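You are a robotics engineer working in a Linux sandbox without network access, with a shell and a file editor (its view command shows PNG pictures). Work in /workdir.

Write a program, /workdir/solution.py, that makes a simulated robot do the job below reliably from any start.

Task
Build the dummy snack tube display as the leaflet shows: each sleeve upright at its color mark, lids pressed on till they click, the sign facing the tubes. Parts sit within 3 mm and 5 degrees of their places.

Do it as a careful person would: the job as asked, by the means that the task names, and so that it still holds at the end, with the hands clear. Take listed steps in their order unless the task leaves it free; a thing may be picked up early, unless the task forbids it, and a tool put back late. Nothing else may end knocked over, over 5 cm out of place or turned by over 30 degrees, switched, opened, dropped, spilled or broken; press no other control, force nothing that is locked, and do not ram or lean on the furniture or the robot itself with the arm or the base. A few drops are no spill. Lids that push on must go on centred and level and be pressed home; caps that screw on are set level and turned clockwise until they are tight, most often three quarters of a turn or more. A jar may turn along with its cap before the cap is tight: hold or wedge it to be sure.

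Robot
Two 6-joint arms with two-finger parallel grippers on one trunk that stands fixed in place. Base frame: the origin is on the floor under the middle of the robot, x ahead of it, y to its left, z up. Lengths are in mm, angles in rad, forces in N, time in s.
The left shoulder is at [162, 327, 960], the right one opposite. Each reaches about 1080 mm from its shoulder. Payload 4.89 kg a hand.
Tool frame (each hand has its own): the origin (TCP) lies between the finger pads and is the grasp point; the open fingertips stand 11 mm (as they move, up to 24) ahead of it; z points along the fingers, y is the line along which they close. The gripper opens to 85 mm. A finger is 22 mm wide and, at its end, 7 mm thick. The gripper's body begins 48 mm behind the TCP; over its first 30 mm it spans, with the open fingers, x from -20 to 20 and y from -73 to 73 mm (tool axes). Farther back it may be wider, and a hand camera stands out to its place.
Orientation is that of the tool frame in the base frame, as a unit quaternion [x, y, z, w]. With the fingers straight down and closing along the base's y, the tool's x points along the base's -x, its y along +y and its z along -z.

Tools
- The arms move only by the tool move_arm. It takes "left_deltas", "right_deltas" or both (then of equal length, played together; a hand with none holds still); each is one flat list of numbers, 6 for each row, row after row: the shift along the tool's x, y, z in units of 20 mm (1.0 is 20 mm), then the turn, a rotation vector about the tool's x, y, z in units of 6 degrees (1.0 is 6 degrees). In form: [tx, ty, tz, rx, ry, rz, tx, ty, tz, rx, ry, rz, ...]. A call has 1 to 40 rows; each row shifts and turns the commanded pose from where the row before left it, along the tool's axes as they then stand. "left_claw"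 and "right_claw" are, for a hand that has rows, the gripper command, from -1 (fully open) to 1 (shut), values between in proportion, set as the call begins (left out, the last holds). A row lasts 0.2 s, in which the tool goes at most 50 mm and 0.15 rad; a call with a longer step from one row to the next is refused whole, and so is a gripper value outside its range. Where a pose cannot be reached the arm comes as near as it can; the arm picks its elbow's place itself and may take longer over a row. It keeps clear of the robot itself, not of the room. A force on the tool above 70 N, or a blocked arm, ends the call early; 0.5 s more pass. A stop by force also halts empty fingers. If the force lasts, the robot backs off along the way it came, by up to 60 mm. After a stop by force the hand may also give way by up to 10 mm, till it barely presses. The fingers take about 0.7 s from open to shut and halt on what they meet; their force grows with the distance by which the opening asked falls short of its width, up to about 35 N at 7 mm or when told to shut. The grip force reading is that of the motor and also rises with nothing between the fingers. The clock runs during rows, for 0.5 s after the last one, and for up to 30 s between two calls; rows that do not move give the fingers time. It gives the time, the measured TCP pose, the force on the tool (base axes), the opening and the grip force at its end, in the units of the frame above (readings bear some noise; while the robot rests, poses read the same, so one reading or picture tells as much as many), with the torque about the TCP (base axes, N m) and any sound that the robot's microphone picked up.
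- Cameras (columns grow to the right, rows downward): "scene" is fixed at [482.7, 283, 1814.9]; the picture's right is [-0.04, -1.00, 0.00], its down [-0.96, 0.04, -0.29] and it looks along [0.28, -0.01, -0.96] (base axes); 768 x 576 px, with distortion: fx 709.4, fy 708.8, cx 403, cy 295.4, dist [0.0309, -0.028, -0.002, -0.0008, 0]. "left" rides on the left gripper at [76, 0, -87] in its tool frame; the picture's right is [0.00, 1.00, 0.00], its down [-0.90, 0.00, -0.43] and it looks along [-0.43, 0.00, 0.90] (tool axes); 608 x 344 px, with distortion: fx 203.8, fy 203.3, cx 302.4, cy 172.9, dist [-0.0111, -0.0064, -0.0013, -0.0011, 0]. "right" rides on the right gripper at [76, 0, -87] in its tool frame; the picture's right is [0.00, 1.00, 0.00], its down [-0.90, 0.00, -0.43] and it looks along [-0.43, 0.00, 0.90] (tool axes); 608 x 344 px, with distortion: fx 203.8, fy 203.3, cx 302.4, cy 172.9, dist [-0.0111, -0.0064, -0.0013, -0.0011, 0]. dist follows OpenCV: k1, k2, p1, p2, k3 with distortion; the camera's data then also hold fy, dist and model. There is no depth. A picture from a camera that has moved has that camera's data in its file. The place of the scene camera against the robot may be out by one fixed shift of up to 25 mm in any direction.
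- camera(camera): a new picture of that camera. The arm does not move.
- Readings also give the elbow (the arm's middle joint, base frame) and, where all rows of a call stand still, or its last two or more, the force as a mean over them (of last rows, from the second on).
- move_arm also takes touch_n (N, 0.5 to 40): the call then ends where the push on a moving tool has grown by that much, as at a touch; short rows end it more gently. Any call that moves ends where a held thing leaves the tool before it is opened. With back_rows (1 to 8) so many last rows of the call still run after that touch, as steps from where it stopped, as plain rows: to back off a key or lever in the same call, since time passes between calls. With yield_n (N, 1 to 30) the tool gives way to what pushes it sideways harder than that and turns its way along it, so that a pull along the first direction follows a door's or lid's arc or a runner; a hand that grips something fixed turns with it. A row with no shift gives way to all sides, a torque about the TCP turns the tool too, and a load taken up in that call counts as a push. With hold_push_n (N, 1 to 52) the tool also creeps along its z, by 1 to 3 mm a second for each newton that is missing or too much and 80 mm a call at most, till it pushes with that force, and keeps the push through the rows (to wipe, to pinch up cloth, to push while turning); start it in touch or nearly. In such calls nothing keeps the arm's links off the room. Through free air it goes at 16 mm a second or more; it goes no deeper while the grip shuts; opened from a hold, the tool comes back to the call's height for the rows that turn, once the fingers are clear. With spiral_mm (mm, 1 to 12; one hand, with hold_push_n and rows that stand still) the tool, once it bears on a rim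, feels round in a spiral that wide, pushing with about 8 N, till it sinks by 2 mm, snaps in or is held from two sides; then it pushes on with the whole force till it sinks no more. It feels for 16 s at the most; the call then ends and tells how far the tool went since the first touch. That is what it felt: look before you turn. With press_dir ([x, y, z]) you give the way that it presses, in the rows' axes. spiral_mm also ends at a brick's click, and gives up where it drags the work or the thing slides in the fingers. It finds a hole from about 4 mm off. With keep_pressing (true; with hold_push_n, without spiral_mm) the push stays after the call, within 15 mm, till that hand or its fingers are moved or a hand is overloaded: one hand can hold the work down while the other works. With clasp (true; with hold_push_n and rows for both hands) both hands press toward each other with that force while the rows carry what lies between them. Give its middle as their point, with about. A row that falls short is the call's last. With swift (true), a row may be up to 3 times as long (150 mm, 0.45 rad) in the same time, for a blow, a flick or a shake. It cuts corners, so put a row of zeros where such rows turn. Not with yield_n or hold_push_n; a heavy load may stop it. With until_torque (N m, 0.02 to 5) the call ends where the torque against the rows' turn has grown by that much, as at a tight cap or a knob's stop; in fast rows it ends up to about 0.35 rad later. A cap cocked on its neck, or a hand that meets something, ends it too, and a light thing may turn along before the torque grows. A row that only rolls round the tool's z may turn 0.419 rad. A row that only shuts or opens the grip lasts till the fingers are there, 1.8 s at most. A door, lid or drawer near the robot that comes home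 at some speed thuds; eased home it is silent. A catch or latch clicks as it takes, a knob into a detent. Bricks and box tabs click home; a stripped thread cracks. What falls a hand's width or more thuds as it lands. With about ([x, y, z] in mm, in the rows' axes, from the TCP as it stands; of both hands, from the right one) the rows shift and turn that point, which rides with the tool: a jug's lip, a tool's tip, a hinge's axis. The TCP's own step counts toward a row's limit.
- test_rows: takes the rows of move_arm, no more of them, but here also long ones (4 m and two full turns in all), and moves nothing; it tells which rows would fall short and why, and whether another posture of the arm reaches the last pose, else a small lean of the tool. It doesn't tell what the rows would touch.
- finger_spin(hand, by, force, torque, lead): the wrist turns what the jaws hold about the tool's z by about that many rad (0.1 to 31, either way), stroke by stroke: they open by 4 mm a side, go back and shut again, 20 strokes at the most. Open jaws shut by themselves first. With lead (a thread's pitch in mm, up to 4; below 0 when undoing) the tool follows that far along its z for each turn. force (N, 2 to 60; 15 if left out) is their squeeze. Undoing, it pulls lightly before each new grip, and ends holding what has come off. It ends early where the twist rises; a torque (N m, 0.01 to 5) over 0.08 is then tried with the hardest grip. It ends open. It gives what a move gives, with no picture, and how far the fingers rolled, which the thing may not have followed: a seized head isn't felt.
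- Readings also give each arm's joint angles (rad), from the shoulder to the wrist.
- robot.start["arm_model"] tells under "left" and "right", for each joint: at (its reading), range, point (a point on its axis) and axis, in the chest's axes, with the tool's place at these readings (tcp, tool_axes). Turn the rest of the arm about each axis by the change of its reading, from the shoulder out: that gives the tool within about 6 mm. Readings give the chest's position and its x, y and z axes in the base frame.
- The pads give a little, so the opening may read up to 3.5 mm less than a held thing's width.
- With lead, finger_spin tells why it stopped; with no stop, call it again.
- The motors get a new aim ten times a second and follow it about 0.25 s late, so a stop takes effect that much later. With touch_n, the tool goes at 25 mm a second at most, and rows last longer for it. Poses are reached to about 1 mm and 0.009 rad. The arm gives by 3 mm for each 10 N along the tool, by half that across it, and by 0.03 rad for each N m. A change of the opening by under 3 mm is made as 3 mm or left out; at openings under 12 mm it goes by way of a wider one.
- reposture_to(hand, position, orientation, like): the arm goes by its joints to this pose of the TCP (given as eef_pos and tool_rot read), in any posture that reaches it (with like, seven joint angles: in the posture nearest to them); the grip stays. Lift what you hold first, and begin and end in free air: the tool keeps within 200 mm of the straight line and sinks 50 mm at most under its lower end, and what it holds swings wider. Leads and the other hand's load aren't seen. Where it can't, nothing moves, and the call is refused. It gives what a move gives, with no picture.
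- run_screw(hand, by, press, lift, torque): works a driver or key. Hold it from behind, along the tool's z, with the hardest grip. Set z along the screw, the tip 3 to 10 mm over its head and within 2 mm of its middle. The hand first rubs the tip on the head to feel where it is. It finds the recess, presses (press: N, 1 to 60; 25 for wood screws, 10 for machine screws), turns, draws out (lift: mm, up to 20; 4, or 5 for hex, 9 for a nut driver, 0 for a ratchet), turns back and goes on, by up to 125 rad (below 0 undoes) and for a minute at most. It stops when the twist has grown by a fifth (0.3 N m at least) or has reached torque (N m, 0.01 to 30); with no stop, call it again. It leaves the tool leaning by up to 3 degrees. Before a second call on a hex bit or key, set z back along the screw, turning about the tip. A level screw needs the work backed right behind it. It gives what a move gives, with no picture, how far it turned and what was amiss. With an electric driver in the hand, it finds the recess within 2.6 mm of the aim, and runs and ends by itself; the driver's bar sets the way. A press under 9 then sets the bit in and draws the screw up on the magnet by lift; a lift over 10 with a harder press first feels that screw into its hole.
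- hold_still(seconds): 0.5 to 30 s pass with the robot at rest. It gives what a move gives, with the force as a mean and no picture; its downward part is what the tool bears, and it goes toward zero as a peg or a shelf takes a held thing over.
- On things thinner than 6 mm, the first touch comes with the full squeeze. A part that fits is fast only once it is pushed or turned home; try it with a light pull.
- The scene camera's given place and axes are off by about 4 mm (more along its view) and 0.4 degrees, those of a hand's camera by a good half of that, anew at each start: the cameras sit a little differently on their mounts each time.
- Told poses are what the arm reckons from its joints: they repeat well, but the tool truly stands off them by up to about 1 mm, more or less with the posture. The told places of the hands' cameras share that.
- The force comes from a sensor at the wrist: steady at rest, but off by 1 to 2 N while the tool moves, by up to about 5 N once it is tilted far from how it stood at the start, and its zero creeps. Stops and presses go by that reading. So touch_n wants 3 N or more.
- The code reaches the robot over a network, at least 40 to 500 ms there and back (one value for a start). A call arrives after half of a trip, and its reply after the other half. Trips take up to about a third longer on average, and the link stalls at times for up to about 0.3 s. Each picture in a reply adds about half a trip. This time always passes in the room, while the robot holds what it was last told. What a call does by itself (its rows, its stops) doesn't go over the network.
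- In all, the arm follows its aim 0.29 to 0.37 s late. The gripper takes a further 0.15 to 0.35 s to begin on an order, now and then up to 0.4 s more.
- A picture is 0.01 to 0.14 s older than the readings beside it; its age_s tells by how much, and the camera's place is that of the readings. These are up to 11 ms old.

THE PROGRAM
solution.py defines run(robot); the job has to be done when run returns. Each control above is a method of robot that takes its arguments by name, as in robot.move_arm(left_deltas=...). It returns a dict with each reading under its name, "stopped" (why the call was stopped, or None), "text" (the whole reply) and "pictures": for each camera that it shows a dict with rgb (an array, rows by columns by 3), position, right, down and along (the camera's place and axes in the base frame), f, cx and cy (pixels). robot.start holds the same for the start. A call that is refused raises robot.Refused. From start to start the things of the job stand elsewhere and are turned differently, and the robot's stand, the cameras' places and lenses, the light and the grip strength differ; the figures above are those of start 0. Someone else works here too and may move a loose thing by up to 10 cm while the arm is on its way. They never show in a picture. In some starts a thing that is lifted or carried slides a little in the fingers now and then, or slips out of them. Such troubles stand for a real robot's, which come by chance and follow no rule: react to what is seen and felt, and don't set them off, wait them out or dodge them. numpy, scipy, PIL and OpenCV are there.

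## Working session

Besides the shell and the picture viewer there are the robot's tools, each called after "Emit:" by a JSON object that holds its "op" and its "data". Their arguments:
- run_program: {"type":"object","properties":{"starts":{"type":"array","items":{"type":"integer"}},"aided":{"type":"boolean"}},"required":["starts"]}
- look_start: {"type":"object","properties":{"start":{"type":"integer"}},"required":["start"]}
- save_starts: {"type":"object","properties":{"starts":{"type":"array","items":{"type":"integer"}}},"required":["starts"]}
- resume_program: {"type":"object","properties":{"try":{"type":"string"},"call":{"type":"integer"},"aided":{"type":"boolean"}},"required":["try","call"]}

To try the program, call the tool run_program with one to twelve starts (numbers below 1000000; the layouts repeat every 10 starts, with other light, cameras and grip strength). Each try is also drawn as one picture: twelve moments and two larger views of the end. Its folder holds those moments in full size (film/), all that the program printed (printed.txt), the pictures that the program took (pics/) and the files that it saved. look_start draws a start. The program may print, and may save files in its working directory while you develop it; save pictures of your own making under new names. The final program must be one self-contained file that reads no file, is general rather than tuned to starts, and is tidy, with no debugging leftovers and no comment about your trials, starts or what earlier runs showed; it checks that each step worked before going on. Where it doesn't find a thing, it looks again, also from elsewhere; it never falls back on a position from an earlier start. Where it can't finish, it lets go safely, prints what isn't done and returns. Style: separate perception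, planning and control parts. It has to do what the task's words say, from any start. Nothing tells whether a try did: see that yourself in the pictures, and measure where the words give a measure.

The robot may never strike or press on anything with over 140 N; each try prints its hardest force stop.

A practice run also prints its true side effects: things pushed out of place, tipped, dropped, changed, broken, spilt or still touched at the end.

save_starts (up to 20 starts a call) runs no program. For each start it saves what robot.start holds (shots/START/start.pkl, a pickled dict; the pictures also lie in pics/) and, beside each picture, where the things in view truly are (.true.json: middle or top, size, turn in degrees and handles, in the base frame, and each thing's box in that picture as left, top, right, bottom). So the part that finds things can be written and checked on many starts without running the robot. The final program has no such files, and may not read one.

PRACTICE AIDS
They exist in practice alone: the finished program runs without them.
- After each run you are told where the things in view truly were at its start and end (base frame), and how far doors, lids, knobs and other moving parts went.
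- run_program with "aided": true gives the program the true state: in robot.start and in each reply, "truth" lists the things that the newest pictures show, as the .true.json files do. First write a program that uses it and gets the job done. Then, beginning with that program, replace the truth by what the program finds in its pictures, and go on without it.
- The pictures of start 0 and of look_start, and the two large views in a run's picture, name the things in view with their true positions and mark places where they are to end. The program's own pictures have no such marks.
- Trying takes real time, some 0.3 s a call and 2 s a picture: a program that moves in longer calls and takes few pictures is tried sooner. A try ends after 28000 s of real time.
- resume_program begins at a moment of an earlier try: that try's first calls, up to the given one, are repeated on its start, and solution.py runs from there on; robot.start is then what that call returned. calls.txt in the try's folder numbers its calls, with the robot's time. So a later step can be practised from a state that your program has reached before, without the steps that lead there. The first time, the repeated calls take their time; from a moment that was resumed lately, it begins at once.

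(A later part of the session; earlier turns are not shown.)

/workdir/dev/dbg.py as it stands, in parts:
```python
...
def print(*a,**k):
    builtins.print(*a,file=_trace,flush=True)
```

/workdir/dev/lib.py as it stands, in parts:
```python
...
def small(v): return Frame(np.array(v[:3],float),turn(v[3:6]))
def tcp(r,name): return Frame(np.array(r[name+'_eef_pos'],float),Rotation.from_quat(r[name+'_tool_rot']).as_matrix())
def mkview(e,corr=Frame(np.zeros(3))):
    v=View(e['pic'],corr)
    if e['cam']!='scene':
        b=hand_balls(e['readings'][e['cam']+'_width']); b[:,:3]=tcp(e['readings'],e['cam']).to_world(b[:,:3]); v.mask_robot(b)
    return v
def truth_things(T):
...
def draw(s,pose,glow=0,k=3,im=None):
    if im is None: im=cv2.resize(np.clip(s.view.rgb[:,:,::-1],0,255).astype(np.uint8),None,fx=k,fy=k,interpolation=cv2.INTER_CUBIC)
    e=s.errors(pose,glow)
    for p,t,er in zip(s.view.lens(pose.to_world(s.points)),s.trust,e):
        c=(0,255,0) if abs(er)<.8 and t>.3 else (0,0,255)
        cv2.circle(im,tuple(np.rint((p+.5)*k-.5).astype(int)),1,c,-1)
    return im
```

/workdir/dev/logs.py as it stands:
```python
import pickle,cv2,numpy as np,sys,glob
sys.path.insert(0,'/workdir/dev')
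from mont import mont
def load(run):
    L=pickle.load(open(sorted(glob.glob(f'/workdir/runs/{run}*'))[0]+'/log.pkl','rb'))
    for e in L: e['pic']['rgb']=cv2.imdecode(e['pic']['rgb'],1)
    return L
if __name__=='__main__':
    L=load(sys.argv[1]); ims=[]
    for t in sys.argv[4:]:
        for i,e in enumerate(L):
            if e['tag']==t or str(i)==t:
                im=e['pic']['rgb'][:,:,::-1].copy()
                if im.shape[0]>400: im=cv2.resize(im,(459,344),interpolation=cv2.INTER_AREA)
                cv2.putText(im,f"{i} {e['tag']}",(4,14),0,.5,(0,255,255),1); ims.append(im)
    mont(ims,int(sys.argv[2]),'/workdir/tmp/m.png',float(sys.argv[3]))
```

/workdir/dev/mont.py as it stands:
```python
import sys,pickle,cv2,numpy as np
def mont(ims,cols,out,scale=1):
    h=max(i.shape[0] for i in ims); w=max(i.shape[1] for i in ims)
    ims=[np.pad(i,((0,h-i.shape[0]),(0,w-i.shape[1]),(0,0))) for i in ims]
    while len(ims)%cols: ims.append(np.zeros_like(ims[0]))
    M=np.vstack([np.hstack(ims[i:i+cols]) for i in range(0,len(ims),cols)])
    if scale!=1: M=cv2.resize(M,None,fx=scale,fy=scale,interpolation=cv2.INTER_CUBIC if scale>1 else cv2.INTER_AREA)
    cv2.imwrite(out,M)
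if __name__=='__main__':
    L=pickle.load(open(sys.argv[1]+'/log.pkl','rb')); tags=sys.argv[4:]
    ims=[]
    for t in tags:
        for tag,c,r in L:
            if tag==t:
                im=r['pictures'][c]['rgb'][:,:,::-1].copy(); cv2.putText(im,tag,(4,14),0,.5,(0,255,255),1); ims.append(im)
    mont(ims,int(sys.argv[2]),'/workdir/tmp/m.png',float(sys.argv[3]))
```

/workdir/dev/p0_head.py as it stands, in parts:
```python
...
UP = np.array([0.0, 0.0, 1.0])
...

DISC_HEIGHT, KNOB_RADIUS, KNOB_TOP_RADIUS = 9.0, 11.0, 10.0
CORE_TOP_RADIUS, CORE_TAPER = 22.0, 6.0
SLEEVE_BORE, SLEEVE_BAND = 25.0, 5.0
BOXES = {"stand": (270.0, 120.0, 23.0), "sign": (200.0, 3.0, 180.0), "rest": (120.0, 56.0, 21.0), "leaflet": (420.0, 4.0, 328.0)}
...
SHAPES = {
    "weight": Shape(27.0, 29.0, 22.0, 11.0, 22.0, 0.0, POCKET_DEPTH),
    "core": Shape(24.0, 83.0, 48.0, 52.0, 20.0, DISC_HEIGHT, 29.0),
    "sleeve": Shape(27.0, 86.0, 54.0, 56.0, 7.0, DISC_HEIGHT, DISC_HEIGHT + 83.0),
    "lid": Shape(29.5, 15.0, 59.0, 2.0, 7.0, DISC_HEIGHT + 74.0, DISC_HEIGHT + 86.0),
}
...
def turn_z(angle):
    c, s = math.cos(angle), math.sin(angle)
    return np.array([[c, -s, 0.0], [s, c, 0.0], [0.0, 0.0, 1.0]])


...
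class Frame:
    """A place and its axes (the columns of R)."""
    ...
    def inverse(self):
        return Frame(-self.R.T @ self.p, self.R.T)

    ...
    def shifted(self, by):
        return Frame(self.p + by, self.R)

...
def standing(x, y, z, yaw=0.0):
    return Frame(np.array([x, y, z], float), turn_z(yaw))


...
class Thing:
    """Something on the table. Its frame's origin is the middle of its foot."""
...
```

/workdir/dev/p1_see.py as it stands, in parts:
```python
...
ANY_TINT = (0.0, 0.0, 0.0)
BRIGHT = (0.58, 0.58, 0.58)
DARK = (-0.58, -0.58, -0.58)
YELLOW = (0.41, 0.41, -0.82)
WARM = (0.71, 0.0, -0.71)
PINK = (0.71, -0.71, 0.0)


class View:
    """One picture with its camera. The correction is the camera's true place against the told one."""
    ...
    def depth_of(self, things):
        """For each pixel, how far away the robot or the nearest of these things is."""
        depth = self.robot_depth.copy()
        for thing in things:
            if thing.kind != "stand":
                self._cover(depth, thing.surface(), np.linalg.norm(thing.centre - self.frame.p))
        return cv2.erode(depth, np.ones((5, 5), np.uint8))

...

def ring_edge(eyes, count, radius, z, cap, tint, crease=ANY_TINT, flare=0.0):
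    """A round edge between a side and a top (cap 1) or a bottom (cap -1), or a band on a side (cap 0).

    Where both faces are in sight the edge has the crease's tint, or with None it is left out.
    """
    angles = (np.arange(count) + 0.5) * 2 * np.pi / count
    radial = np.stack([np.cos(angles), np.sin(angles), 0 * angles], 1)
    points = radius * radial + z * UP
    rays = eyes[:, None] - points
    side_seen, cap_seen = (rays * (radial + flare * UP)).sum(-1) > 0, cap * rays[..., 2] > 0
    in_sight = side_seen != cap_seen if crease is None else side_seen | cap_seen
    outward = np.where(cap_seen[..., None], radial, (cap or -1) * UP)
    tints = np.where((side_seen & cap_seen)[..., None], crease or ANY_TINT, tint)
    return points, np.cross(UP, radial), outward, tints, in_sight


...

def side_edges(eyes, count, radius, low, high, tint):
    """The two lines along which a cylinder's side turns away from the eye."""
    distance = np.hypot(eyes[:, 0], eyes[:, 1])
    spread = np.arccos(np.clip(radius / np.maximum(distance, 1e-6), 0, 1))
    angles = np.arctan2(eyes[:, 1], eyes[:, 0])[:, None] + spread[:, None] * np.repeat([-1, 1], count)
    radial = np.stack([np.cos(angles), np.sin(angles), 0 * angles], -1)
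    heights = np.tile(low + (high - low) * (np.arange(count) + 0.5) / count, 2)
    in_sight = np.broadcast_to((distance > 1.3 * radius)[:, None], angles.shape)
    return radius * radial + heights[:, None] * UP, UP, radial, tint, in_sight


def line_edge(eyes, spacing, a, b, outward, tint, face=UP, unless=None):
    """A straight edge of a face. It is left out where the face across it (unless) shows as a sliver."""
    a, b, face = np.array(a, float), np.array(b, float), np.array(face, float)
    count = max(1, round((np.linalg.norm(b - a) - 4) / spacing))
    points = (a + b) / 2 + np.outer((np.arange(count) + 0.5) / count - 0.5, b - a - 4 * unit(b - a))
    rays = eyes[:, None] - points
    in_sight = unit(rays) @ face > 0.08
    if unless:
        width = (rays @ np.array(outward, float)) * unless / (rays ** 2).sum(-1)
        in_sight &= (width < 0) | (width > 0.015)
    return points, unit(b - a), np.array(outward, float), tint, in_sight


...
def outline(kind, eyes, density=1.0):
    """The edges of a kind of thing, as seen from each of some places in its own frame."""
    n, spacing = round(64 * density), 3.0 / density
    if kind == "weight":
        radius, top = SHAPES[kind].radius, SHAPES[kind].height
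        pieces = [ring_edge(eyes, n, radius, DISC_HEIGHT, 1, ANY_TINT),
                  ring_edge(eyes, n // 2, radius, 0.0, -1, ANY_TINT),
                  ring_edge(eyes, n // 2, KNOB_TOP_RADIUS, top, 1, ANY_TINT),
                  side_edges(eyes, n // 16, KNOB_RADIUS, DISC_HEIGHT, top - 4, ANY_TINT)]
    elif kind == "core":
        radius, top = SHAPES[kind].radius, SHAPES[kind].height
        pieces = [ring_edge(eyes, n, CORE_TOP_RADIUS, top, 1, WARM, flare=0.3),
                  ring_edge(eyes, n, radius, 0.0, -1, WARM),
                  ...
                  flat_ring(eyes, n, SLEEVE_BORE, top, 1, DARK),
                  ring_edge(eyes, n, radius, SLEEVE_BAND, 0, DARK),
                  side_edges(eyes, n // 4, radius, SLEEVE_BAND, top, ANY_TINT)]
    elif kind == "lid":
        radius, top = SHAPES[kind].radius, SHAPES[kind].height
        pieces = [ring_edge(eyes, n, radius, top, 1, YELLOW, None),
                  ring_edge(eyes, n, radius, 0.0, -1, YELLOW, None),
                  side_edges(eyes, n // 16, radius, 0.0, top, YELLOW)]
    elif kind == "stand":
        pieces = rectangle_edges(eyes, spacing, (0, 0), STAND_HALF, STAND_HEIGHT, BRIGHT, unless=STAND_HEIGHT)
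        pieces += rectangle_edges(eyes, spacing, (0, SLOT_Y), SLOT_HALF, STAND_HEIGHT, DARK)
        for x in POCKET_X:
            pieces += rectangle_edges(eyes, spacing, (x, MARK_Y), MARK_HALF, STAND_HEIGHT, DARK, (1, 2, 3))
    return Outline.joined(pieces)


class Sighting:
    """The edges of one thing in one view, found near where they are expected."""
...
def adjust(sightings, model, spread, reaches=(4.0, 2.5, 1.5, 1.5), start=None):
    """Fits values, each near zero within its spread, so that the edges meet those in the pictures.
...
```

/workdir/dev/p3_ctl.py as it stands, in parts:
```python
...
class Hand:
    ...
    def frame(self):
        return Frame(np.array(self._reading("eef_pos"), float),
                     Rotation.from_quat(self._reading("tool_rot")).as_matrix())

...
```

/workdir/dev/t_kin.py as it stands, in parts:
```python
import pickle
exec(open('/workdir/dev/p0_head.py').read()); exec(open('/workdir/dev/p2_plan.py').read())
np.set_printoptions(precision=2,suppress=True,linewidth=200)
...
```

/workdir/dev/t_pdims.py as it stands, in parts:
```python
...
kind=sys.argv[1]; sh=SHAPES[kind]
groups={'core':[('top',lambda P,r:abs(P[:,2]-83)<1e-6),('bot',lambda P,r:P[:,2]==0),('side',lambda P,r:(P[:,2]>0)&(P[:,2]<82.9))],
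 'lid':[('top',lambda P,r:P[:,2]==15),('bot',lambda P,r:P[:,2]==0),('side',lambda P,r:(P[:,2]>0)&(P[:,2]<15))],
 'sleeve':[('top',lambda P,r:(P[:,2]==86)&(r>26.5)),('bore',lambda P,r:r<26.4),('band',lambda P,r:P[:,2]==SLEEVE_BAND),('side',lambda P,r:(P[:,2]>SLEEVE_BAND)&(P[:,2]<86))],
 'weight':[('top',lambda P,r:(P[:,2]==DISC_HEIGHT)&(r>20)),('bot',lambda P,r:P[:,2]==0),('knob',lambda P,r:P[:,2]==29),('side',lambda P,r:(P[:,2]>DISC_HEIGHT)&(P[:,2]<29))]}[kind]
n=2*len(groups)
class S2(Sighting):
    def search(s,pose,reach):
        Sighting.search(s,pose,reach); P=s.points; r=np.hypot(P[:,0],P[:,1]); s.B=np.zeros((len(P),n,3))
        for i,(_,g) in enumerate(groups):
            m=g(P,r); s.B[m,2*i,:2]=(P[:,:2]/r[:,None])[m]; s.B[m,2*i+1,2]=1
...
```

View /workdir/tmp/m.png

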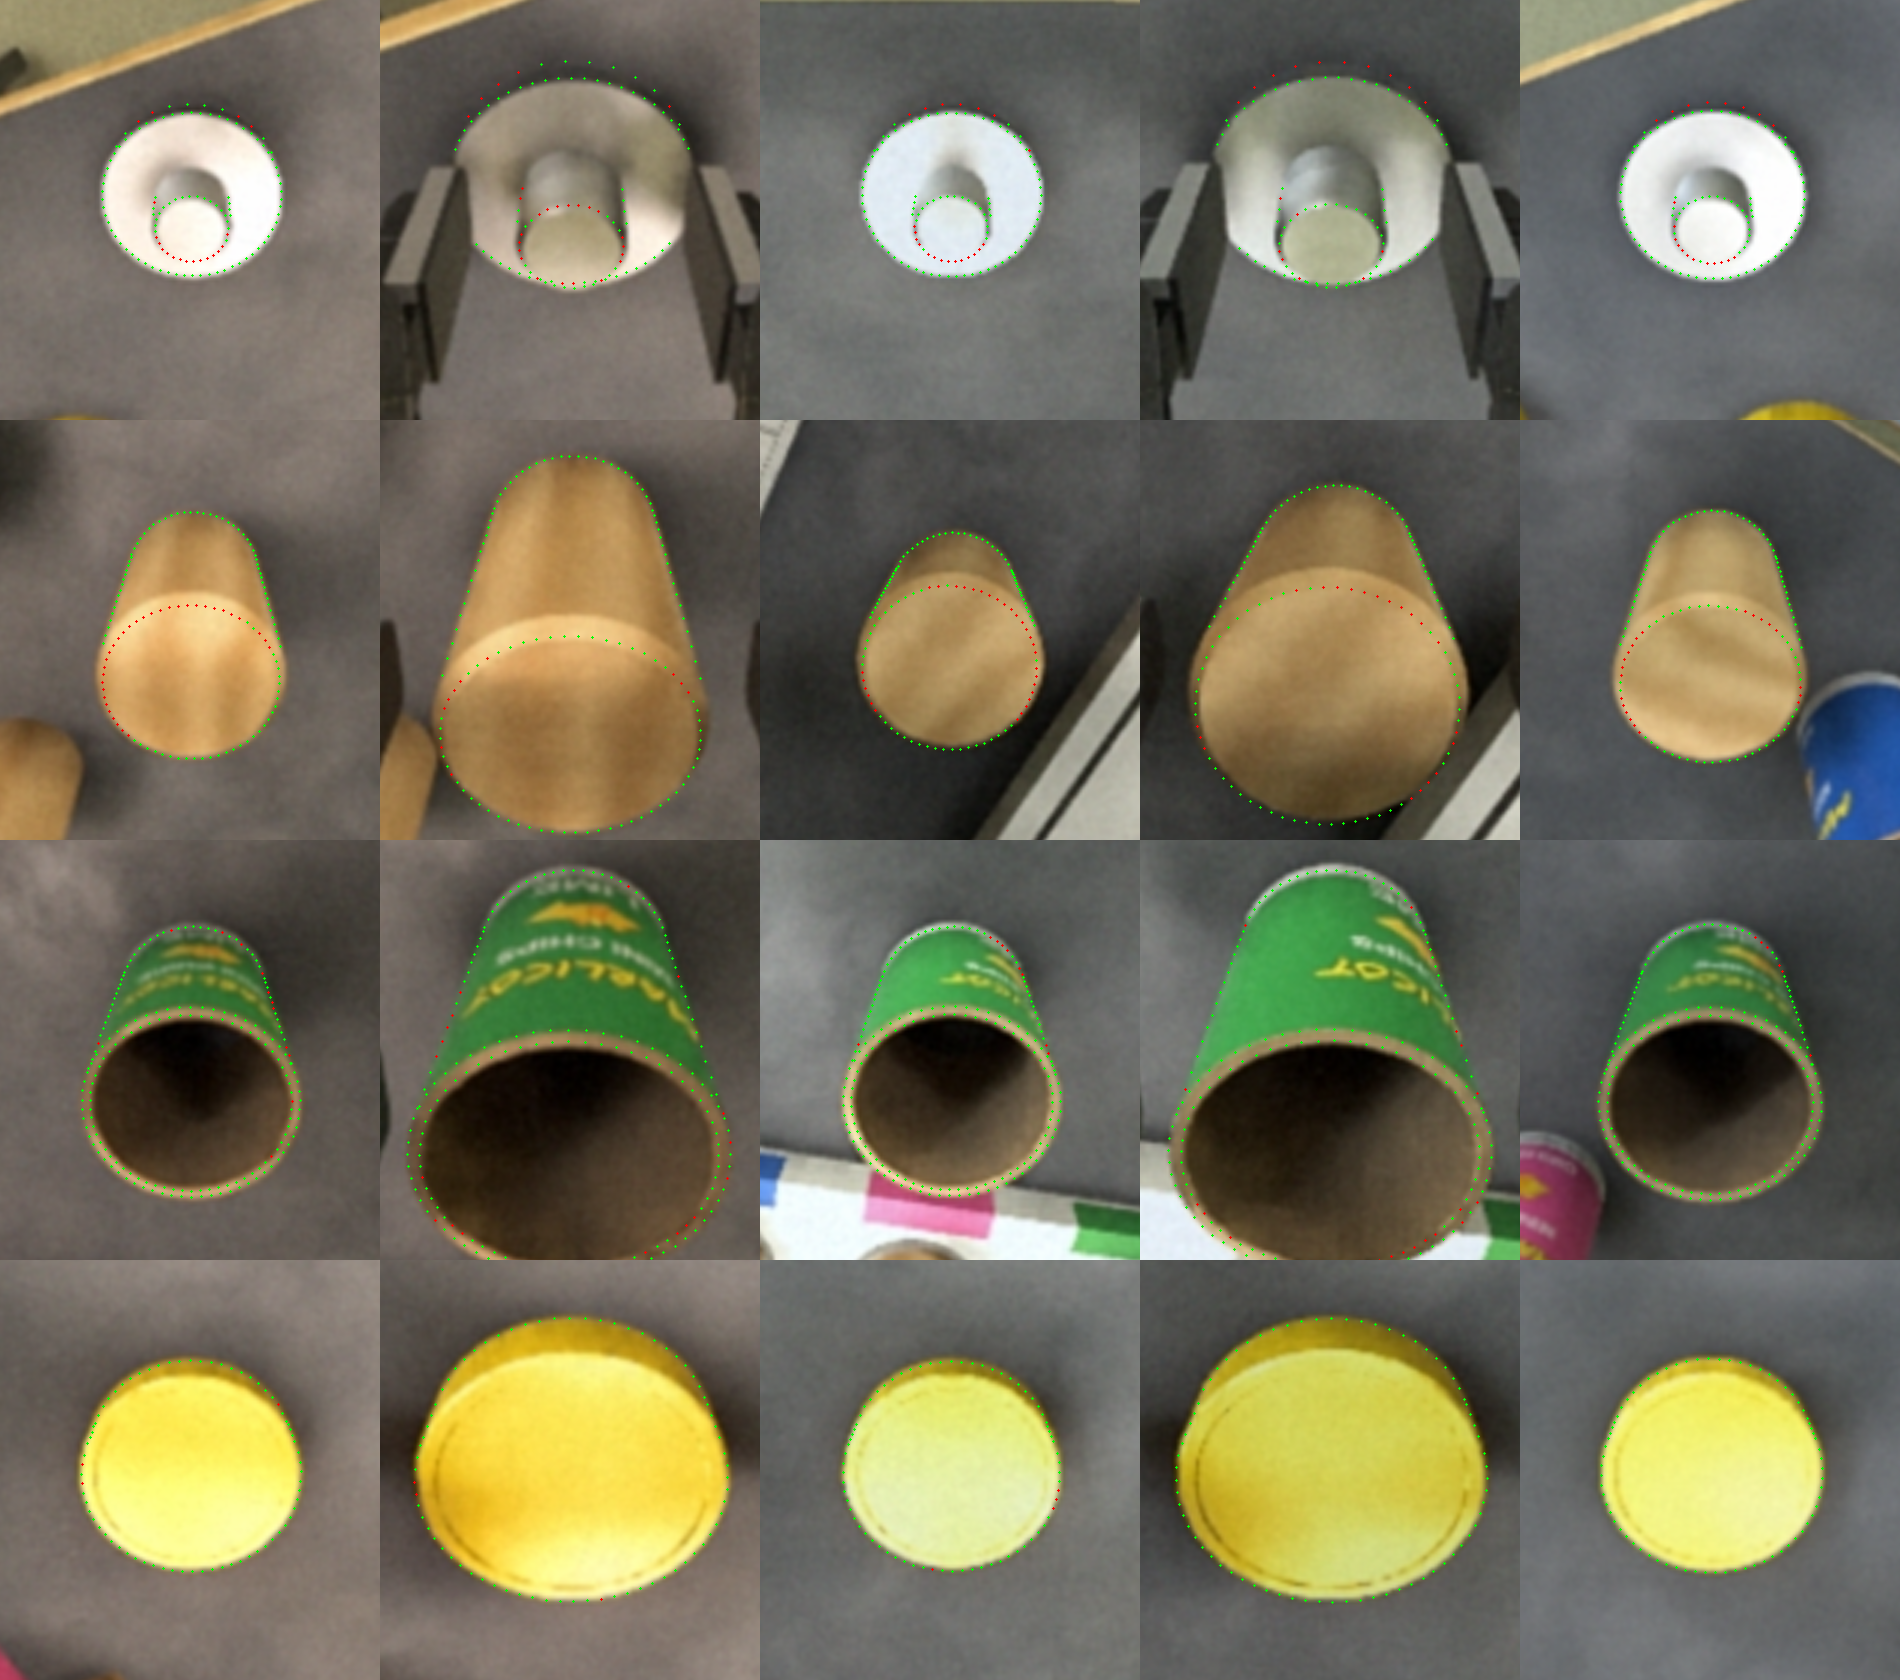

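```bash
cd /workdir; python - <<'E'
s=open('/workdir/dev/p1_see.py').read()
a=s.index('def ring_edge'); b=s.index('def side_edges')
s=s[:a]+'''def ring_edge(eyes, count, radius, z, upper, lower, tint, crease=None, below=None):
    """A round edge between two faces, whose normals rise by the given degrees.

    The tint holds where the edge is a contour. Where both faces are in sight, the edge is left
    out unless its upper side's tint is given as the crease, and the face below is no mere sliver.
    """
    angles = (np.arange(count) + 0.5) * 2 * np.pi / count
    radial = np.stack([np.cos(angles), np.sin(angles), 0 * angles], 1)
    points = radius * radial + z * UP
    rays = eyes[:, None] - points

    def normal(degrees):
        return math.cos(math.radians(degrees)) * radial + math.sin(math.radians(degrees)) * UP

    over, under = (rays * normal(upper)).sum(-1), (rays * normal(lower)).sum(-1)
    both, in_sight = (over > 0) & (under > 0), (over > 0) != (under > 0)
    if crease:
        in_sight |= both & (under * (below or 1e3) > SLIVER * (rays ** 2).sum(-1))
    middle = (upper + lower) / 2
    return (points, np.cross(UP, radial), np.where(both[..., None], normal(middle - 90), normal(middle)),
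            np.where(both[..., None], crease or tint, tint), in_sight)


'''+s[b:]
a=s.index('    if kind == "weight":\n        radius'); b=s.index('    elif kind == "stand":')
s=s[:a]+'''    if kind in SHAPES:
        radius, top = SHAPES[kind].radius, SHAPES[kind].height
    if kind == "weight":
        pieces = [ring_edge(eyes, n, radius, DISC_HEIGHT, 90, 0, ANY_TINT, ANY_TINT),
                  ring_edge(eyes, n // 2, KNOB_TOP_RADIUS, top, 90, 40, ANY_TINT, ANY_TINT),
                  side_edges(eyes, n // 16, KNOB_RADIUS, DISC_HEIGHT, top - 3, ANY_TINT)]
    elif kind == "core":
        pieces = [ring_edge(eyes, n, CORE_TOP_RADIUS, top, 90, 30, WARM),
                  ring_edge(eyes, n, radius, top - CORE_TAPER, 30, 0, WARM, BRIGHT, top),
                  ring_edge(eyes, n, radius, 0.0, 0, -90, WARM),
                  side_edges(eyes, n // 4, radius, 0.0, top - CORE_TAPER, WARM)]
    elif kind == "sleeve":
        pieces = [ring_edge(eyes, n, radius, top, 90, 0, ANY_TINT, ANY_TINT),
                  ring_edge(eyes, n, SLEEVE_BORE, top, 90, 90, DARK, DARK),
                  ring_edge(eyes, n, radius, SLEEVE_BAND, 0, 0, DARK, DARK, top),
                  side_edges(eyes, n // 4, radius, SLEEVE_BAND, top, ANY_TINT)]
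    elif kind == "lid":
        pieces = [ring_edge(eyes, n, radius, top, 90, 0, YELLOW, BRIGHT, top),
                  ring_edge(eyes, n, radius, 0.0, 0, -90, YELLOW),
                  side_edges(eyes, n // 16, radius, 0.0, top, YELLOW)]
'''+s[b:]
s=s.replace('(width > 0.015)','(width > SLIVER)').replace('PINK = (0.71, -0.71, 0.0)\n','PINK = (0.71, -0.71, 0.0)\nSLIVER = 0.015      # the angle under which a face\'s two edges run together\n')
open('/workdir/dev/p1_see.py','w').write(s)
s=open('/workdir/dev/p0_head.py').read()
s=s.replace('= 9.0, 11.0, 10.0','= 9.4, 11.0, 9.5').replace('= 22.0, 6.0','= 21.7, 4.0').replace('= 25.0, 5.0','= 24.3, 7.0')
open('/workdir/dev/p0_head.py','w').write(s)
s=open('/workdir/dev/t_pdims.py').read()
s=s.replace("('side',lambda P,r:(P[:,2]>0)&(P[:,2]<82.9))]","('shoulder',lambda P,r:P[:,2]==83-CORE_TAPER),('side',lambda P,r:(P[:,2]>0)&(P[:,2]<83-CORE_TAPER))]").replace("('bot',lambda P,r:P[:,2]==0),('knob'","('knob'")
open('/workdir/dev/t_pdims.py','w').write(s)
E
for k in weight core sleeve lid; do python dev/t_pdims.py $k | tail -4; done
```

```text
008_start19 [-0.05  1.31 -0.01  1.56 -0.12  0.  ] 0.73 [-0.78  0.66  0.01  0.2   0.41  0.05]
['top', 'knob', 'side']
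[-0.03  0.7  -0.13  0.87 -0.07  0.  ] [0.09 0.53 0.07 0.42 0.04 0.  ]
[0.12 0.64 0.1  0.55 0.17 2.  ]
008_start19 [ 0.16  0.12 -0.13  0.96 -0.3   1.53 -0.18  0.01] 0.49 [-0.98  0.79  0.02 -0.84  0.98  0.04 -1.47  1.17 -0.   -0.78  1.04  0.01]
['top', 'bot', 'shoulder', 'side']
[ 0.26 -0.19 -0.1   0.28 -0.2   1.24 -0.1   0.01] [0.12 0.25 0.12 0.7  0.1  0.33 0.11 0.01]
[0.33 0.36 0.22 1.01 0.09 0.38 0.1  2.  ]
008_start19 [ 0.17  0.18 -0.06  0.   -0.89 -0.93  0.22 -0.01] 0.71 [-1.11  0.49 -0.05 -0.94  1.21 -0.06 -1.1   0.68  0.09]
['top', 'bore', 'band', 'side']
[ 0.06  0.52 -0.01  0.24 -0.86 -0.54  0.11 -0.01] [0.08 0.33 0.08 0.32 0.12 0.49 0.07 0.  ]
[0.06 0.25 0.06 0.25 0.29 1.19 0.09 2.  ]
008_start19 [ 0.05 -0.47 -0.23  0.29  0.07 -0.  ] 0.77 [-0.09  0.78  0.12 -0.05  1.36 -0.01 -0.03  0.54 -0.12]
['top', 'bot', 'side']
[ 0.1  -0.45 -0.02  0.26  0.07 -0.  ] [0.12 0.33 0.17 0.31 0.14 0.  ]
[0.1  0.4  0.19 0.65 0.15 2.  ]
```

```bash
cd /workdir; python - <<'E'
s=open('/workdir/dev/p0_head.py').read()
s=s.replace('= 9.4, 11.0, 9.5','= 9.5, 11.0, 9.4').replace('= 21.7, 4.0','= 22.0, 3.0').replace('= 24.3, 7.0','= 24.3, 6.5')
open('/workdir/dev/p0_head.py','w').write(s)
s=open('/workdir/dev/p1_see.py').read()
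s=s.replace('ring_edge(eyes, n, radius, SLEEVE_BAND','ring_edge(eyes, n, radius - 0.8, SLEEVE_BAND')
open('/workdir/dev/p1_see.py','w').write(s)
E
cat > dev/t_hand.py <<'E'
exec(open('/workdir/dev/lib.py').read())
C=pickle.load(open('/workdir/tmp/cal.pkl','rb'))
for kind in SHAPES:
  D=[];DS=[]
  for run in C:
    L=load(run); corr=small(C[run][0]); tz=740+C[run][1]
    for i,e in enumerate(L):
        if e['tag']!='grip_'+kind or i+2>=len(L) or L[i+2]['tag']!='over_'+kind: continue
        T=truth_things(e['truth']); h=tcp(e['readings'],e['cam'])
        t=min([t for t in T if t.kind==kind],key=lambda t:np.linalg.norm(t.frame.p[:2]-h.p[:2]))
        if np.linalg.norm(t.frame.p[:2]-h.p[:2])>20 or t.tilt>1: continue
        v=mkview(e,corr); s=Sighting(v,kind,v.depth_of([])); F=standing(*t.frame.p[:2],tz,tool_yaw:=math.atan2(-h.R[1,0],-h.R[0,0]))
        f=adjust([s],lambda x:[(v.frame.inverse()@F.shifted(x),0)],[2,2,.3],(5,3,2,1.5))
        G=h.inverse()@F.shifted(f.values); out=[]; piv=Frame(SHAPES[kind].tip_height*UP+8*UP)
        for ee in (e,L[i+1],L[i+2]):
            v=mkview(ee,corr); s=Sighting(v,kind,v.depth_of([])); hh=tcp(ee['readings'],ee['cam'])
            m=lambda x:[(v.frame.inverse()@hh@G@piv@small(np.r_[x,0])@piv.inverse(),0)]
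            f2=adjust([s],m,[2,.5,2,.005,.04],(5,3,2,1.5)); x=f2.values
            foot=(piv@small(np.r_[x,0])@piv.inverse()).p
            out.append(np.r_[foot,np.degrees(x[4]),f2.match])
        D.append(out)
        if np.abs(np.array(out)[:,:2]-out[0][:2]).max()>.7: print('  ',run,i,np.array(out).ravel())
        ee=L[i+2]; held=Thing(kind,hh@G); TT=[u for u in truth_things(ee['truth']) if np.linalg.norm(u.frame.p-held.frame.p)>15]
        s=Sighting(v,'stand',v.depth_of(TT+[held])); F=standing(*C[run][2][:2],tz,C[run][3])
        f=adjust([s],lambda x:[(v.frame.inverse()@Frame(F.p+x[:3],turn_z(x[3])@F.R),x[4]+.2)],[2,2,1,.01,.2],(5,3,2,1.5)); DS.append(np.r_[f.values[:3],np.degrees(f.values[3]),f.match,f.count,f.spread[:2]])
  D=np.array(D); print(kind,len(D),'median',np.median(D,0).ravel(),'\n   mad',1.48*np.median(np.abs(D-np.median(D,0)),0).ravel(),f2.spread)
  print('   rel over-grip mad',1.48*np.median(np.abs(D[:,2]-D[:,0]),0)); print('   stand',np.median(DS,0),np.std(DS,0),np.min(DS,0)[4:6])
E
python dev/t_hand.py
```

```text
   008_start1 24 [-0.35 -0.02  0.8   0.53  0.9  -0.29 -0.2   0.91  0.45  0.83  0.37  0.47  0.67  0.73  0.68]
   008_start4 31 [-0.09 -0.01  0.58  0.14  0.93 -0.08  0.    0.34  0.08  0.9   0.93  0.28  0.3  -0.13  0.79]
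   008_start7 16 [-0.4   0.03  0.65  0.38  0.84  0.39  0.14  0.57  0.31  0.78  0.86  0.26 -0.22  0.34  0.82]
   008_start12 10 [-0.1  -0.01  0.15  0.36  0.74  0.03  0.24  0.32  0.45  0.73 -0.15 -0.92  0.03  0.44  0.73]
   008_start15 16 [-0.38  0.01  0.59  0.44  0.86  0.03  0.23  0.43  0.32  0.83  0.39  0.1   0.33  0.56  0.87]
weight 21 median [-0.26 -0.01  0.62  0.34  0.86 -0.16  0.01  0.56  0.26  0.82  0.01  0.13  0.09  0.43  0.78] 
   mad [0.12 0.02 0.12 0.17 0.05 0.2  0.18 0.31 0.26 0.05 0.31 0.35 0.35 0.19 0.07] [0.29 0.22 0.69 0.   0.01]
   rel over-grip mad [0.48 0.34 0.74 0.25 0.06]
   stand [  0.18   0.1    0.15  -0.     0.95 297.     0.09   0.08] [ 0.28  0.39  0.2   0.03  0.06 41.59  0.02  0.02] [  0.74 214.  ]
   008_start1 43 [-0.12 -0.04 -0.42  0.21  0.52 -0.61  0.18 -0.76  0.27  0.57 -0.61  1.15 -0.97  0.38  0.57]
   008_start3 29 [-0.02 -0.04 -0.7   0.15  0.48  0.17 -0.21 -0.83  0.22  0.55  1.56  0.15 -1.48 -0.03  0.63]
   008_start3 35 [ 0.06 -0.08 -1.04  0.17  0.51 -0.4  -0.09 -1.25  0.26  0.54  1.    0.05 -1.17  0.04  0.64]
   008_start3 41 [-0.08 -0.06 -1.07  0.26  0.55 -0.09  0.07 -1.03  0.37  0.55  1.52  0.15 -1.04  0.21  0.59]
   008_start7 35 [ 0.11 -0.03 -0.51  0.29  0.61 -0.05  0.16 -0.59  0.38  0.63  1.49 -0.26 -0.88  0.29  0.56]
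   008_start12 42 [-0.02 -0.05 -1.03  0.23  0.53 -0.27  0.01 -1.01  0.19  0.59  0.09 -0.96 -1.15  0.12  0.57]
   008_start12 48 [ 0.12 -0.03 -0.77  0.25  0.65  0.33  0.11 -0.74  0.16  0.69  0.87  0.02 -0.52  0.05  0.57]
   008_start18 36 [-0.   -0.01 -0.44  0.37  0.45  0.54  0.49 -0.17  0.46  0.48  0.87  0.22 -0.27  0.32  0.56]
   008_start18 42 [-0.45 -0.05  0.38  0.26  0.37 -0.5  -0.19  0.16  0.37  0.43  2.17 -0.29 -0.64  0.34  0.61]
core 24 median [ 0.   -0.01 -0.64  0.28  0.54 -0.08  0.02 -0.64  0.34  0.56  0.21  0.04 -0.97  0.28  0.57] 
   mad [0.11 0.04 0.32 0.09 0.1  0.27 0.23 0.34 0.11 0.1  0.66 0.24 0.48 0.1  0.04] [0.35 0.2  0.53 0.   0.  ]
   rel over-grip mad [0.52 0.33 0.54 0.11 0.09]
   stand [ -0.07  -0.11   0.01  -0.01   0.98 254.     0.13   0.14] [ 0.47  0.63  0.19  0.14  0.02 54.33  0.1   0.03] [  0.88 147.  ]
   008_start1 56 [ 0.1  -0.17 -0.36  0.05  0.6  -0.28 -0.13 -0.56  0.07  0.6   0.5   0.85 -0.1  -0.38  0.53]
   008_start4 63 [ 0.12 -0.03 -0.33  0.    0.65  0.29  0.1  -0.56 -0.02  0.66  1.06  0.86 -0.11 -0.29  0.56]
   008_start7 48 [ 0.75  0.01  0.03 -0.53  0.63  1.02 -0.08  0.08 -0.55  0.62  0.46 -0.89 -0.37 -0.63  0.68]
   008_start7 54 [ 0.07 -0.13  0.1  -0.09  0.71  0.29 -0.25  0.06 -0.1   0.75  0.94 -0.6   0.23 -0.15  0.69]
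   008_start7 60 [ 0.02 -0.08  0.16 -0.08  0.76 -0.15  0.18  0.27 -0.06  0.77  1.05 -0.48  0.32 -0.18  0.75]
   008_start18 68 [ 1.29 -0.03 -0.06 -0.9   0.73  1.87 -0.03 -0.09 -1.51  0.72  0.18 -0.3   0.22  0.19  0.28]
   008_start19 61 [ 1.79 -0.31 -0.93 -0.67  0.56  0.65 -0.23 -0.48 -0.18  0.49  0.93 -0.1  -1.05 -0.05  0.57]
sleeve 23 median [ 0.01  0.02  0.1   0.    0.71  0.03 -0.03  0.06 -0.02  0.7   0.   -0.13  0.08 -0.04  0.68] 
   mad [0.14 0.11 0.19 0.13 0.07 0.36 0.18 0.22 0.1  0.08 0.6  0.26 0.28 0.2  0.1 ] [0.24 0.18 0.3  0.   0.  ]
   rel over-grip mad [0.42 0.4  0.32 0.15 0.07]
   stand [ -0.08  -0.25   0.04  -0.     0.98 233.     0.18   0.18] [ 0.49  0.6   0.29  0.14  0.12 53.21  0.1   0.11] [  0.46 118.  ]
   008_start3 67 [ 0.65 -0.02 -0.78 -0.71  0.85  0.72 -0.41 -0.51 -0.58  0.84  0.69 -0.84 -0.56 -0.71  0.8 ]
   008_start3 83 [ 0.01  0.   -0.02 -0.07  0.77  0.11 -0.28 -0.35 -0.08  0.81  1.24 -0.45 -1.06 -0.33  0.78]
   008_start7 67 [ 0.56  0.01 -0.66 -0.79  0.86  0.27 -0.04 -0.41 -0.55  0.8   0.08  0.85 -0.78 -0.67  0.74]
   008_start15 83 [ 0.1   0.03 -0.27 -0.45  0.83 -0.29  0.12 -0.4  -0.26  0.83  1.67  0.25 -2.37  0.5   0.86]
lid 23 median [ 0.53 -0.01 -0.65 -0.76  0.86  0.42 -0.04 -0.52 -0.55  0.84  0.69 -0.03 -0.72 -0.51  0.72] 
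   mad [0.15 0.04 0.15 0.17 0.02 0.23 0.18 0.17 0.14 0.04 0.3  0.4  0.29 0.3  0.08] [0.48 0.34 1.64 0.   0.03]
   rel over-grip mad [0.38 0.36 0.24 0.35 0.22]
   stand [  0.02  -0.11   0.02  -0.     0.98 165.     0.15   0.16] [ 0.45  0.72  0.28  0.14  0.05 53.12  0.08  0.03] [  0.71 118.  ]
```

```bash
cd /workdir; cat > /tmp/a.py <<'E'
exec(open('/workdir/dev/lib.py').read())
import collections
D=collections.defaultdict(list)
for run in ('008_start3','008_start18'):
  L=load(run)
  for e in L:
    if e['cam']=='scene': continue
    v=View(e['pic']); c=tcp(e['readings'],e['cam']).inverse()@v.told
    D[e['tag'].split('_')[0]].append(np.r_[c.p,Rotation.from_matrix(c.R).as_euler('xyz')*1000])
  for k,v in D.items(): print(k,np.mean(v,0),np.std(v,0))
  D.clear()
st=pickle.load(open('shots/3/start.pkl','rb')); 
for n in('left','right'):
  c=tcp(st,n).inverse()@View(st['pictures'][n]).told; print(c.p,Rotation.from_matrix(c.R).as_euler('xyz')*1000)
E
python /tmp/a.py; sed -n '/== core/,/== core/p' runs/008_start3/trace.txt | head -24 | cut -c1-170
```

```text
cal [  75.65   -0.13  -87.37 -445.57   -0.01 1570.36] [0.35 0.36 0.14 1.43 1.21 0.84]
pick [  75.63   -0.02  -87.34 -445.03    0.31 1571.33] [0.47 0.29 0.2  1.25 1.42 0.79]
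around [  75.59   -0.13  -87.38 -445.2     0.01 1571.13] [0.47 0.23 0.21 1.69 1.33 0.77]
grip [  75.62   -0.06  -87.33 -444.97   -0.33 1571.05] [0.47 0.26 0.18 1.3  1.3  0.79]
lift [  75.58   -0.15  -87.26 -445.24    0.26 1571.03] [0.45 0.25 0.24 1.56 1.28 0.7 ]
over [  75.35   -0.29  -87.36 -445.9    -0.   1570.81] [0.23 0.29 0.13 0.58 0.76 0.51]
after [  75.44   -0.29  -87.38 -446.04    0.01 1570.81] [0.15 0.22 0.21 0.78 0.62 0.56]
touch [  75.46   -0.39  -87.37 -446.15   -0.3  1570.52] [0.27 0.23 0.2  0.62 0.89 0.1 ]
pressed [  75.12   -0.07  -87.35 -446.46    1.17 1570.91] [0.11 0.31 0.11 0.74 0.45 0.82]
cal [  75.41   -0.34  -88.04 -445.05   -0.04 1570.2 ] [0.69 0.81 0.2  1.27 0.56 0.98]
pick [  75.03   -0.16  -88.05 -445.26   -0.01 1570.51] [0.84 0.48 0.24 1.07 0.78 0.66]
around [  74.95   -0.19  -87.99 -445.19    0.02 1570.44] [0.8  0.51 0.17 0.94 0.74 0.69]
grip [  74.99   -0.23  -87.9  -445.45   -0.06 1570.25] [0.79 0.45 0.17 0.83 0.87 0.79]
lift [  74.94   -0.16  -87.91 -445.16    0.03 1570.46] [0.84 0.39 0.17 1.09 0.69 0.73]
over [  74.68   -0.45  -88.12 -445.28    0.07 1570.24] [0.28 0.34 0.14 0.49 0.86 0.59]
after [  74.73   -0.44  -88.09 -445.38    0.22 1570.35] [0.2  0.22 0.16 0.51 0.75 0.89]
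trouble [  74.65   -0.35  -87.95 -444.56    1.37 1570.74] [0.1  0.1  0.15 0.02 0.07 0.05]
touch [  74.7    -0.47  -88.11 -445.61   -0.62 1570.07] [0.08 0.1  0.17 0.34 0.69 0.8 ]
pressed [  74.49   -0.61  -88.18 -445.25    0.88 1570.73] [0.1  0.14 0.19 0.58 0.78 0.77]
[ 75.2   0.  -87.4] [-446.16    0.94 1570.94]
[ 74.72   0.9  -88.15] [-445.73    1.32 1571.02]
== core green [972. 466. 740.]
plan [-12. 120.  20.]
   . 133.3 l n19 {} p[970.8 466.6 867.8] e[-0.52 -0.57 -0.57] r[ 0. -1. -4.] F[-0.6  0.5 -1.6] T[-0.14 -0.1   0.  ] w85.3 g0.1  
   . 135.5 l n3 {'left_claw': -0.69} p[970.8 466.5 867.8] e[-0.52 -0.67 -0.57] r[ 1. -0. -7.] F[-0.2  0.6 -1.3] T[-0.13 -0.05  0.  ] w72.5 g0.0  
   . 138.7 l n4 {'touch_n': 8} p[970.8 466.8 812.9] e[-0.52 -0.37 -0.47] r[ 1. -0. -7.] F[-0.5  0.7 -0.9] T[-0.14 -0.09  0.02] w72.5 g0.1  
   . 140.8 l n3 {'left_claw': 0.34} p[970.7 466.8 813.3] e[-0.62 -0.37 -0.07] r[ 1. -0. -7.] F[-0.4  0.3 -0.7] T[-0.11 -0.05  0.  ] w47.6 g29.1  
   . 142.9 l n5 {} p[971.  466.5 848.1] e[-0.32 -0.67 -0.27] r[ 1. -0. -7.] F[-0.4  1.1 -2.9] T[-0.21 -0.09  0.  ] w47.6 g29.0  
   inhand [-0.36  0.11 -0.28] tilt 0
   . 147.4 l n17 {} p[838.9 533.4 874. ] e[ 0.11 -0.29 -0.17] r[ 2.  0. -4.] F[ 0.7  0.2 -0.9] T[-0.03  0.07 -0.01] w47.6 g28.9  
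   inhand [-0.06 -0.4   0.7 ] tilt 0
   . 149.0 l n2 {} p[839.  533.2 866.4] e[ 0.21 -0.49  0.23] r[ 2.  0. -4.] F[ 0.4  0.4 -0.8] T[-0.07  0.04  0.01] w47.6 g28.5  
   . 150.2 l n2 {} p[838.9 533.4 863.8] e[ 0.64 -0.32 -0.37] r[ 2.  0. -4.] F[ 0.2  0.3 -0.7] T[-0.06  0.    0.01] w47.6 g28.3  
   . 153.1 l n9 {'touch_n': 5} p[838.1 533.5 840.3] e[-0.16 -0.22  2.76] r[ 2.  0. -4.] F[0.  0.  0.5] T[-0.04 -0.03  0.02] w47.6 g28.7 TOUCH 
   above seat 0.132080573041776
   . 154.9 l n3 {'left_claw': -0.41} p[838.1 533.5 840.3] e[0. 0. 0.] r[0. 0. 0.] F[-0.1  0.2  0.3] T[-0.04 -0.04  0.02] w60.3 g0.0  
   . 156.8 l n5 {} p[838.5 533.7 895.3] e[0.4 0.2 0. ] r[0. 0. 0.] F[ 0.5  0.  -0.2] T[-0.03  0.06 -0.02] w60.3 g0.0  
   . 158.8 l n3 {'left_claw': -1.0} p[838.5 533.7 895.3] e[0.4 0.2 0. ] r[0. 0. 0.] F[ 0.   0.3 -0.4] T[-0.05  0.    0.  ] w85.3 g0.0  
   result [-86.76 -14.52  27.  ] 0
== core pink [973. 265. 740.]
== core blue [985. 665. 740.]
plan [ -12. -170.  -30.]
   . 194.0 l n23 {} p[983.5 665.  866.9] e[-0.17  0.24 -1.47] r[-4. -0. -2.] F[-0.8  0.8 -0.2] T[-0.12 -0.12 -0.01] w85.3 g0.0  
   . 196.3 l n3 {'left_claw': -0.69} p[983.5 664.9 867. ] e[-0.17  0.14 -1.37] r[-4. -0. -2.] F[-0.9  0.7 -0.3] T[-0.12 -0.14 -0.01] w72.5 g0.0  
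   . 199.5 l n4 {'touch_n': 8} p[983.4 664.3 812.4] e[-0.27 -0.46 -0.97] r[-4. -0. -2.] F[-0.4  0.4 -0.3] T[-0.06 -0.06  0.03] w72.5 g0.1  
```

```bash
cd /workdir; cat > /tmp/a.py <<'E'
exec(open('/workdir/dev/lib.py').read())
C=pickle.load(open('/workdir/tmp/cal.pkl','rb'))
for run in C:
  L=load(run); A=[];B=[];W=[];M=[]
  for e in L:
    if e['cam']=='scene': continue
    v=View(e['pic']); h=tcp(e['readings'],e['cam']); A.append(np.c_[h.R,np.eye(3)]); B.append(v.told.p-h.p); M.append(h.R.T@v.told.R); W.append(h)
  x,*_=np.linalg.lstsq(np.vstack(A),np.concatenate(B),rcond=None); r=(np.concatenate(B)-np.vstack(A)@x).reshape(-1,3)
  m=Rotation.from_matrix(M).mean().as_matrix(); rr=np.array([Rotation.from_matrix(h.R@Mi@m.T@h.R.T).as_rotvec()*1000 for h,Mi in zip(W,M)])
  A2=np.vstack([np.c_[h.R,np.eye(3)] for h in W]); y,*_=np.linalg.lstsq(A2,rr.ravel(),rcond=None)
  print(run,x,'res',r.std(0),'rot',y[3:],(rr.ravel()-A2@y).reshape(-1,3).std(0))
E
python /tmp/a.py
```

```text
008_start1 [ 75.64  -0.02 -86.91   0.27   0.3    0.35] res [0.16 0.18 0.15] rot [ 1.41 -0.28  1.1 ] [0.89 0.72 0.84]
008_start3 [ 75.75   0.02 -87.19   0.5   -0.13   0.18] res [0.17 0.18 0.19] rot [ 0.9  -1.42 -1.22] [0.85 0.8  0.76]
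008_start4 [ 75.68  -0.02 -86.78   0.41   0.3    0.61] res [0.18 0.2  0.16] rot [-0.92 -0.67 -0.95] [0.83 0.68 0.86]
008_start7 [ 75.69  -0.11 -87.18  -0.78  -0.42   0.7 ] res [0.16 0.16 0.17] rot [-2.14  0.09  0.82] [0.68 0.83 0.63]
008_start12 [ 75.69   0.01 -87.17  -0.37  -0.1    0.11] res [0.15 0.16 0.15] rot [-1.44 -0.22  0.38] [0.74 0.76 0.81]
008_start15 [ 75.67   0.06 -86.81  -0.33   0.36   0.57] res [0.17 0.18 0.17] rot [-0.8   0.35  1.5 ] [0.76 0.67 0.71]
008_start18 [ 75.67   0.01 -87.09   1.01  -0.51   0.95] res [0.18 0.18 0.17] rot [ 0.3  -0.79  0.17] [0.82 0.7  0.76]
008_start19 [ 75.66  -0.01 -86.83  -0.22   0.28   0.42] res [0.19 0.17 0.17] rot [-0.44  1.73  4.2 ] [0.68 0.78 0.83]
```

```bash
cd /workdir
cat >> dev/lib.py <<'E'
MOUNT=Frame(np.array([75.68,0,-87.]),Rotation.from_euler('xyz',[-.4453,0,np.pi/2]).as_matrix())
def ktcp(e): return View(e['pic']).told@MOUNT.inverse()
E
sed -i "s/h=tcp(e\['readings'\],e\['cam'\])/h=ktcp(e)/; s/hh=tcp(ee\['readings'\],ee\['cam'\])/hh=ktcp(ee)/" dev/t_hand.py; python dev/t_hand.py | grep -v stand
```

```text
   008_start19 10 [-0.21  0.01  0.62 -0.22  0.75 -0.2   0.02  0.59 -0.2   0.6   0.69 -0.08 -0.58 -0.3   0.74]
   008_start19 16 [-0.28  0.02  0.83  0.45  0.68 -0.46  0.01  0.91  0.93  0.6   0.49  0.01 -0.71  0.44  0.58]
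weight 21 median [-0.27  0.    0.62  0.32  0.86 -0.22  0.01  0.51  0.26  0.82  0.08  0.    0.01  0.44  0.79] 
   mad [0.12 0.02 0.13 0.18 0.04 0.1  0.02 0.19 0.21 0.05 0.14 0.03 0.19 0.19 0.08] [0.31 0.22 0.71 0.   0.01]
   rel over-grip mad [0.49 0.04 0.89 0.28 0.05]
core 24 median [ 0.   -0.01 -0.64  0.28  0.54 -0.1  -0.02 -0.55  0.34  0.56  0.2  -0.02 -0.93  0.29  0.57] 
   mad [0.1  0.04 0.32 0.1  0.1  0.12 0.04 0.32 0.11 0.1  0.21 0.08 0.34 0.08 0.04] [0.35 0.2  0.53 0.   0.  ]
   rel over-grip mad [0.24 0.05 0.5  0.06 0.09]
   008_start1 50 [ 0.23 -0.01  0.16 -0.22  0.71  0.1  -0.03  0.24 -0.19  0.69  0.99 -0.02 -0.14 -0.58  0.65]
   008_start1 56 [ 0.12 -0.17 -0.36  0.04  0.6   0.1  -0.14 -0.48  0.08  0.6   0.93 -0.02 -0.06 -0.53  0.54]
   008_start18 68 [ 1.25 -0.03 -0.06 -0.87  0.73  2.03  0.   -0.22 -1.41  0.72  1.69  0.13 -0.14 -1.16  0.6 ]
   008_start19 61 [ 1.79 -0.3  -0.92 -0.68  0.56  0.72 -0.08 -0.37 -0.28  0.5   0.66 -0.12 -0.91 -0.05  0.59]
sleeve 23 median [ 0.01  0.01  0.1   0.    0.71 -0.04 -0.02  0.08 -0.02  0.71  0.01 -0.02 -0.06  0.04  0.68] 
   mad [0.16 0.13 0.22 0.13 0.06 0.19 0.1  0.19 0.11 0.08 0.22 0.12 0.27 0.15 0.09] [0.23 0.17 0.29 0.   0.  ]
   rel over-grip mad [0.17 0.16 0.44 0.17 0.06]
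   008_start15 83 [ 0.11  0.03 -0.28 -0.48  0.83  0.06  0.03 -0.2  -0.34  0.83  2.41  0.09 -2.5   0.54  0.84]
lid 23 median [ 0.52  0.   -0.61 -0.72  0.85  0.38 -0.03 -0.55 -0.56  0.84  0.62  0.   -0.8  -0.58  0.72] 
   mad [0.13 0.04 0.15 0.15 0.03 0.24 0.05 0.19 0.11 0.04 0.26 0.08 0.18 0.29 0.09] [0.4  0.27 1.64 0.   0.03]
   rel over-grip mad [0.18 0.07 0.2  0.27 0.23]
```

```bash
cd /workdir; cat > /tmp/a.py <<'E'
exec(open('/workdir/dev/lib.py').read())
C=pickle.load(open('/workdir/tmp/cal.pkl','rb')); ims=[]
for run,i in (('008_start18',68),('008_start19',61),('008_start1',50),('008_start1',56)):
    kind='sleeve'; L=load(run); corr=small(C[run][0]); tz=740+C[run][1]; e=L[i]
    T=truth_things(e['truth']); h=ktcp(e)
    t=min([t for t in T if t.kind==kind],key=lambda t:np.linalg.norm(t.frame.p[:2]-h.p[:2]))
    v=mkview(e,corr); s=Sighting(v,kind,v.depth_of([])); F=standing(*t.frame.p[:2],tz,tool_yaw:=math.atan2(-h.R[1,0],-h.R[0,0]))
    f=adjust([s],lambda x:[(v.frame.inverse()@F.shifted(x),0)],[2,2,.3],(5,3,2,1.5))
    G=h.inverse()@F.shifted(f.values); print(G.p)
    for ee in (e,L[i+2]):
        v=mkview(ee,corr); s=Sighting(v,kind,v.depth_of([])); P=v.frame.inverse()@ktcp(ee)@G; s.search(P,2); im=draw(s,P,k=4); ims.append(im[480:1160,980:1440])
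mont(ims,4,'tmp/m.png')
E
python /tmp/a.py
```

```text
[-33.14   0.14  69.34]
[-0.43  0.64 76.46]
[-0.54  0.06 74.94]
[-14.36   0.23  76.4 ]
```

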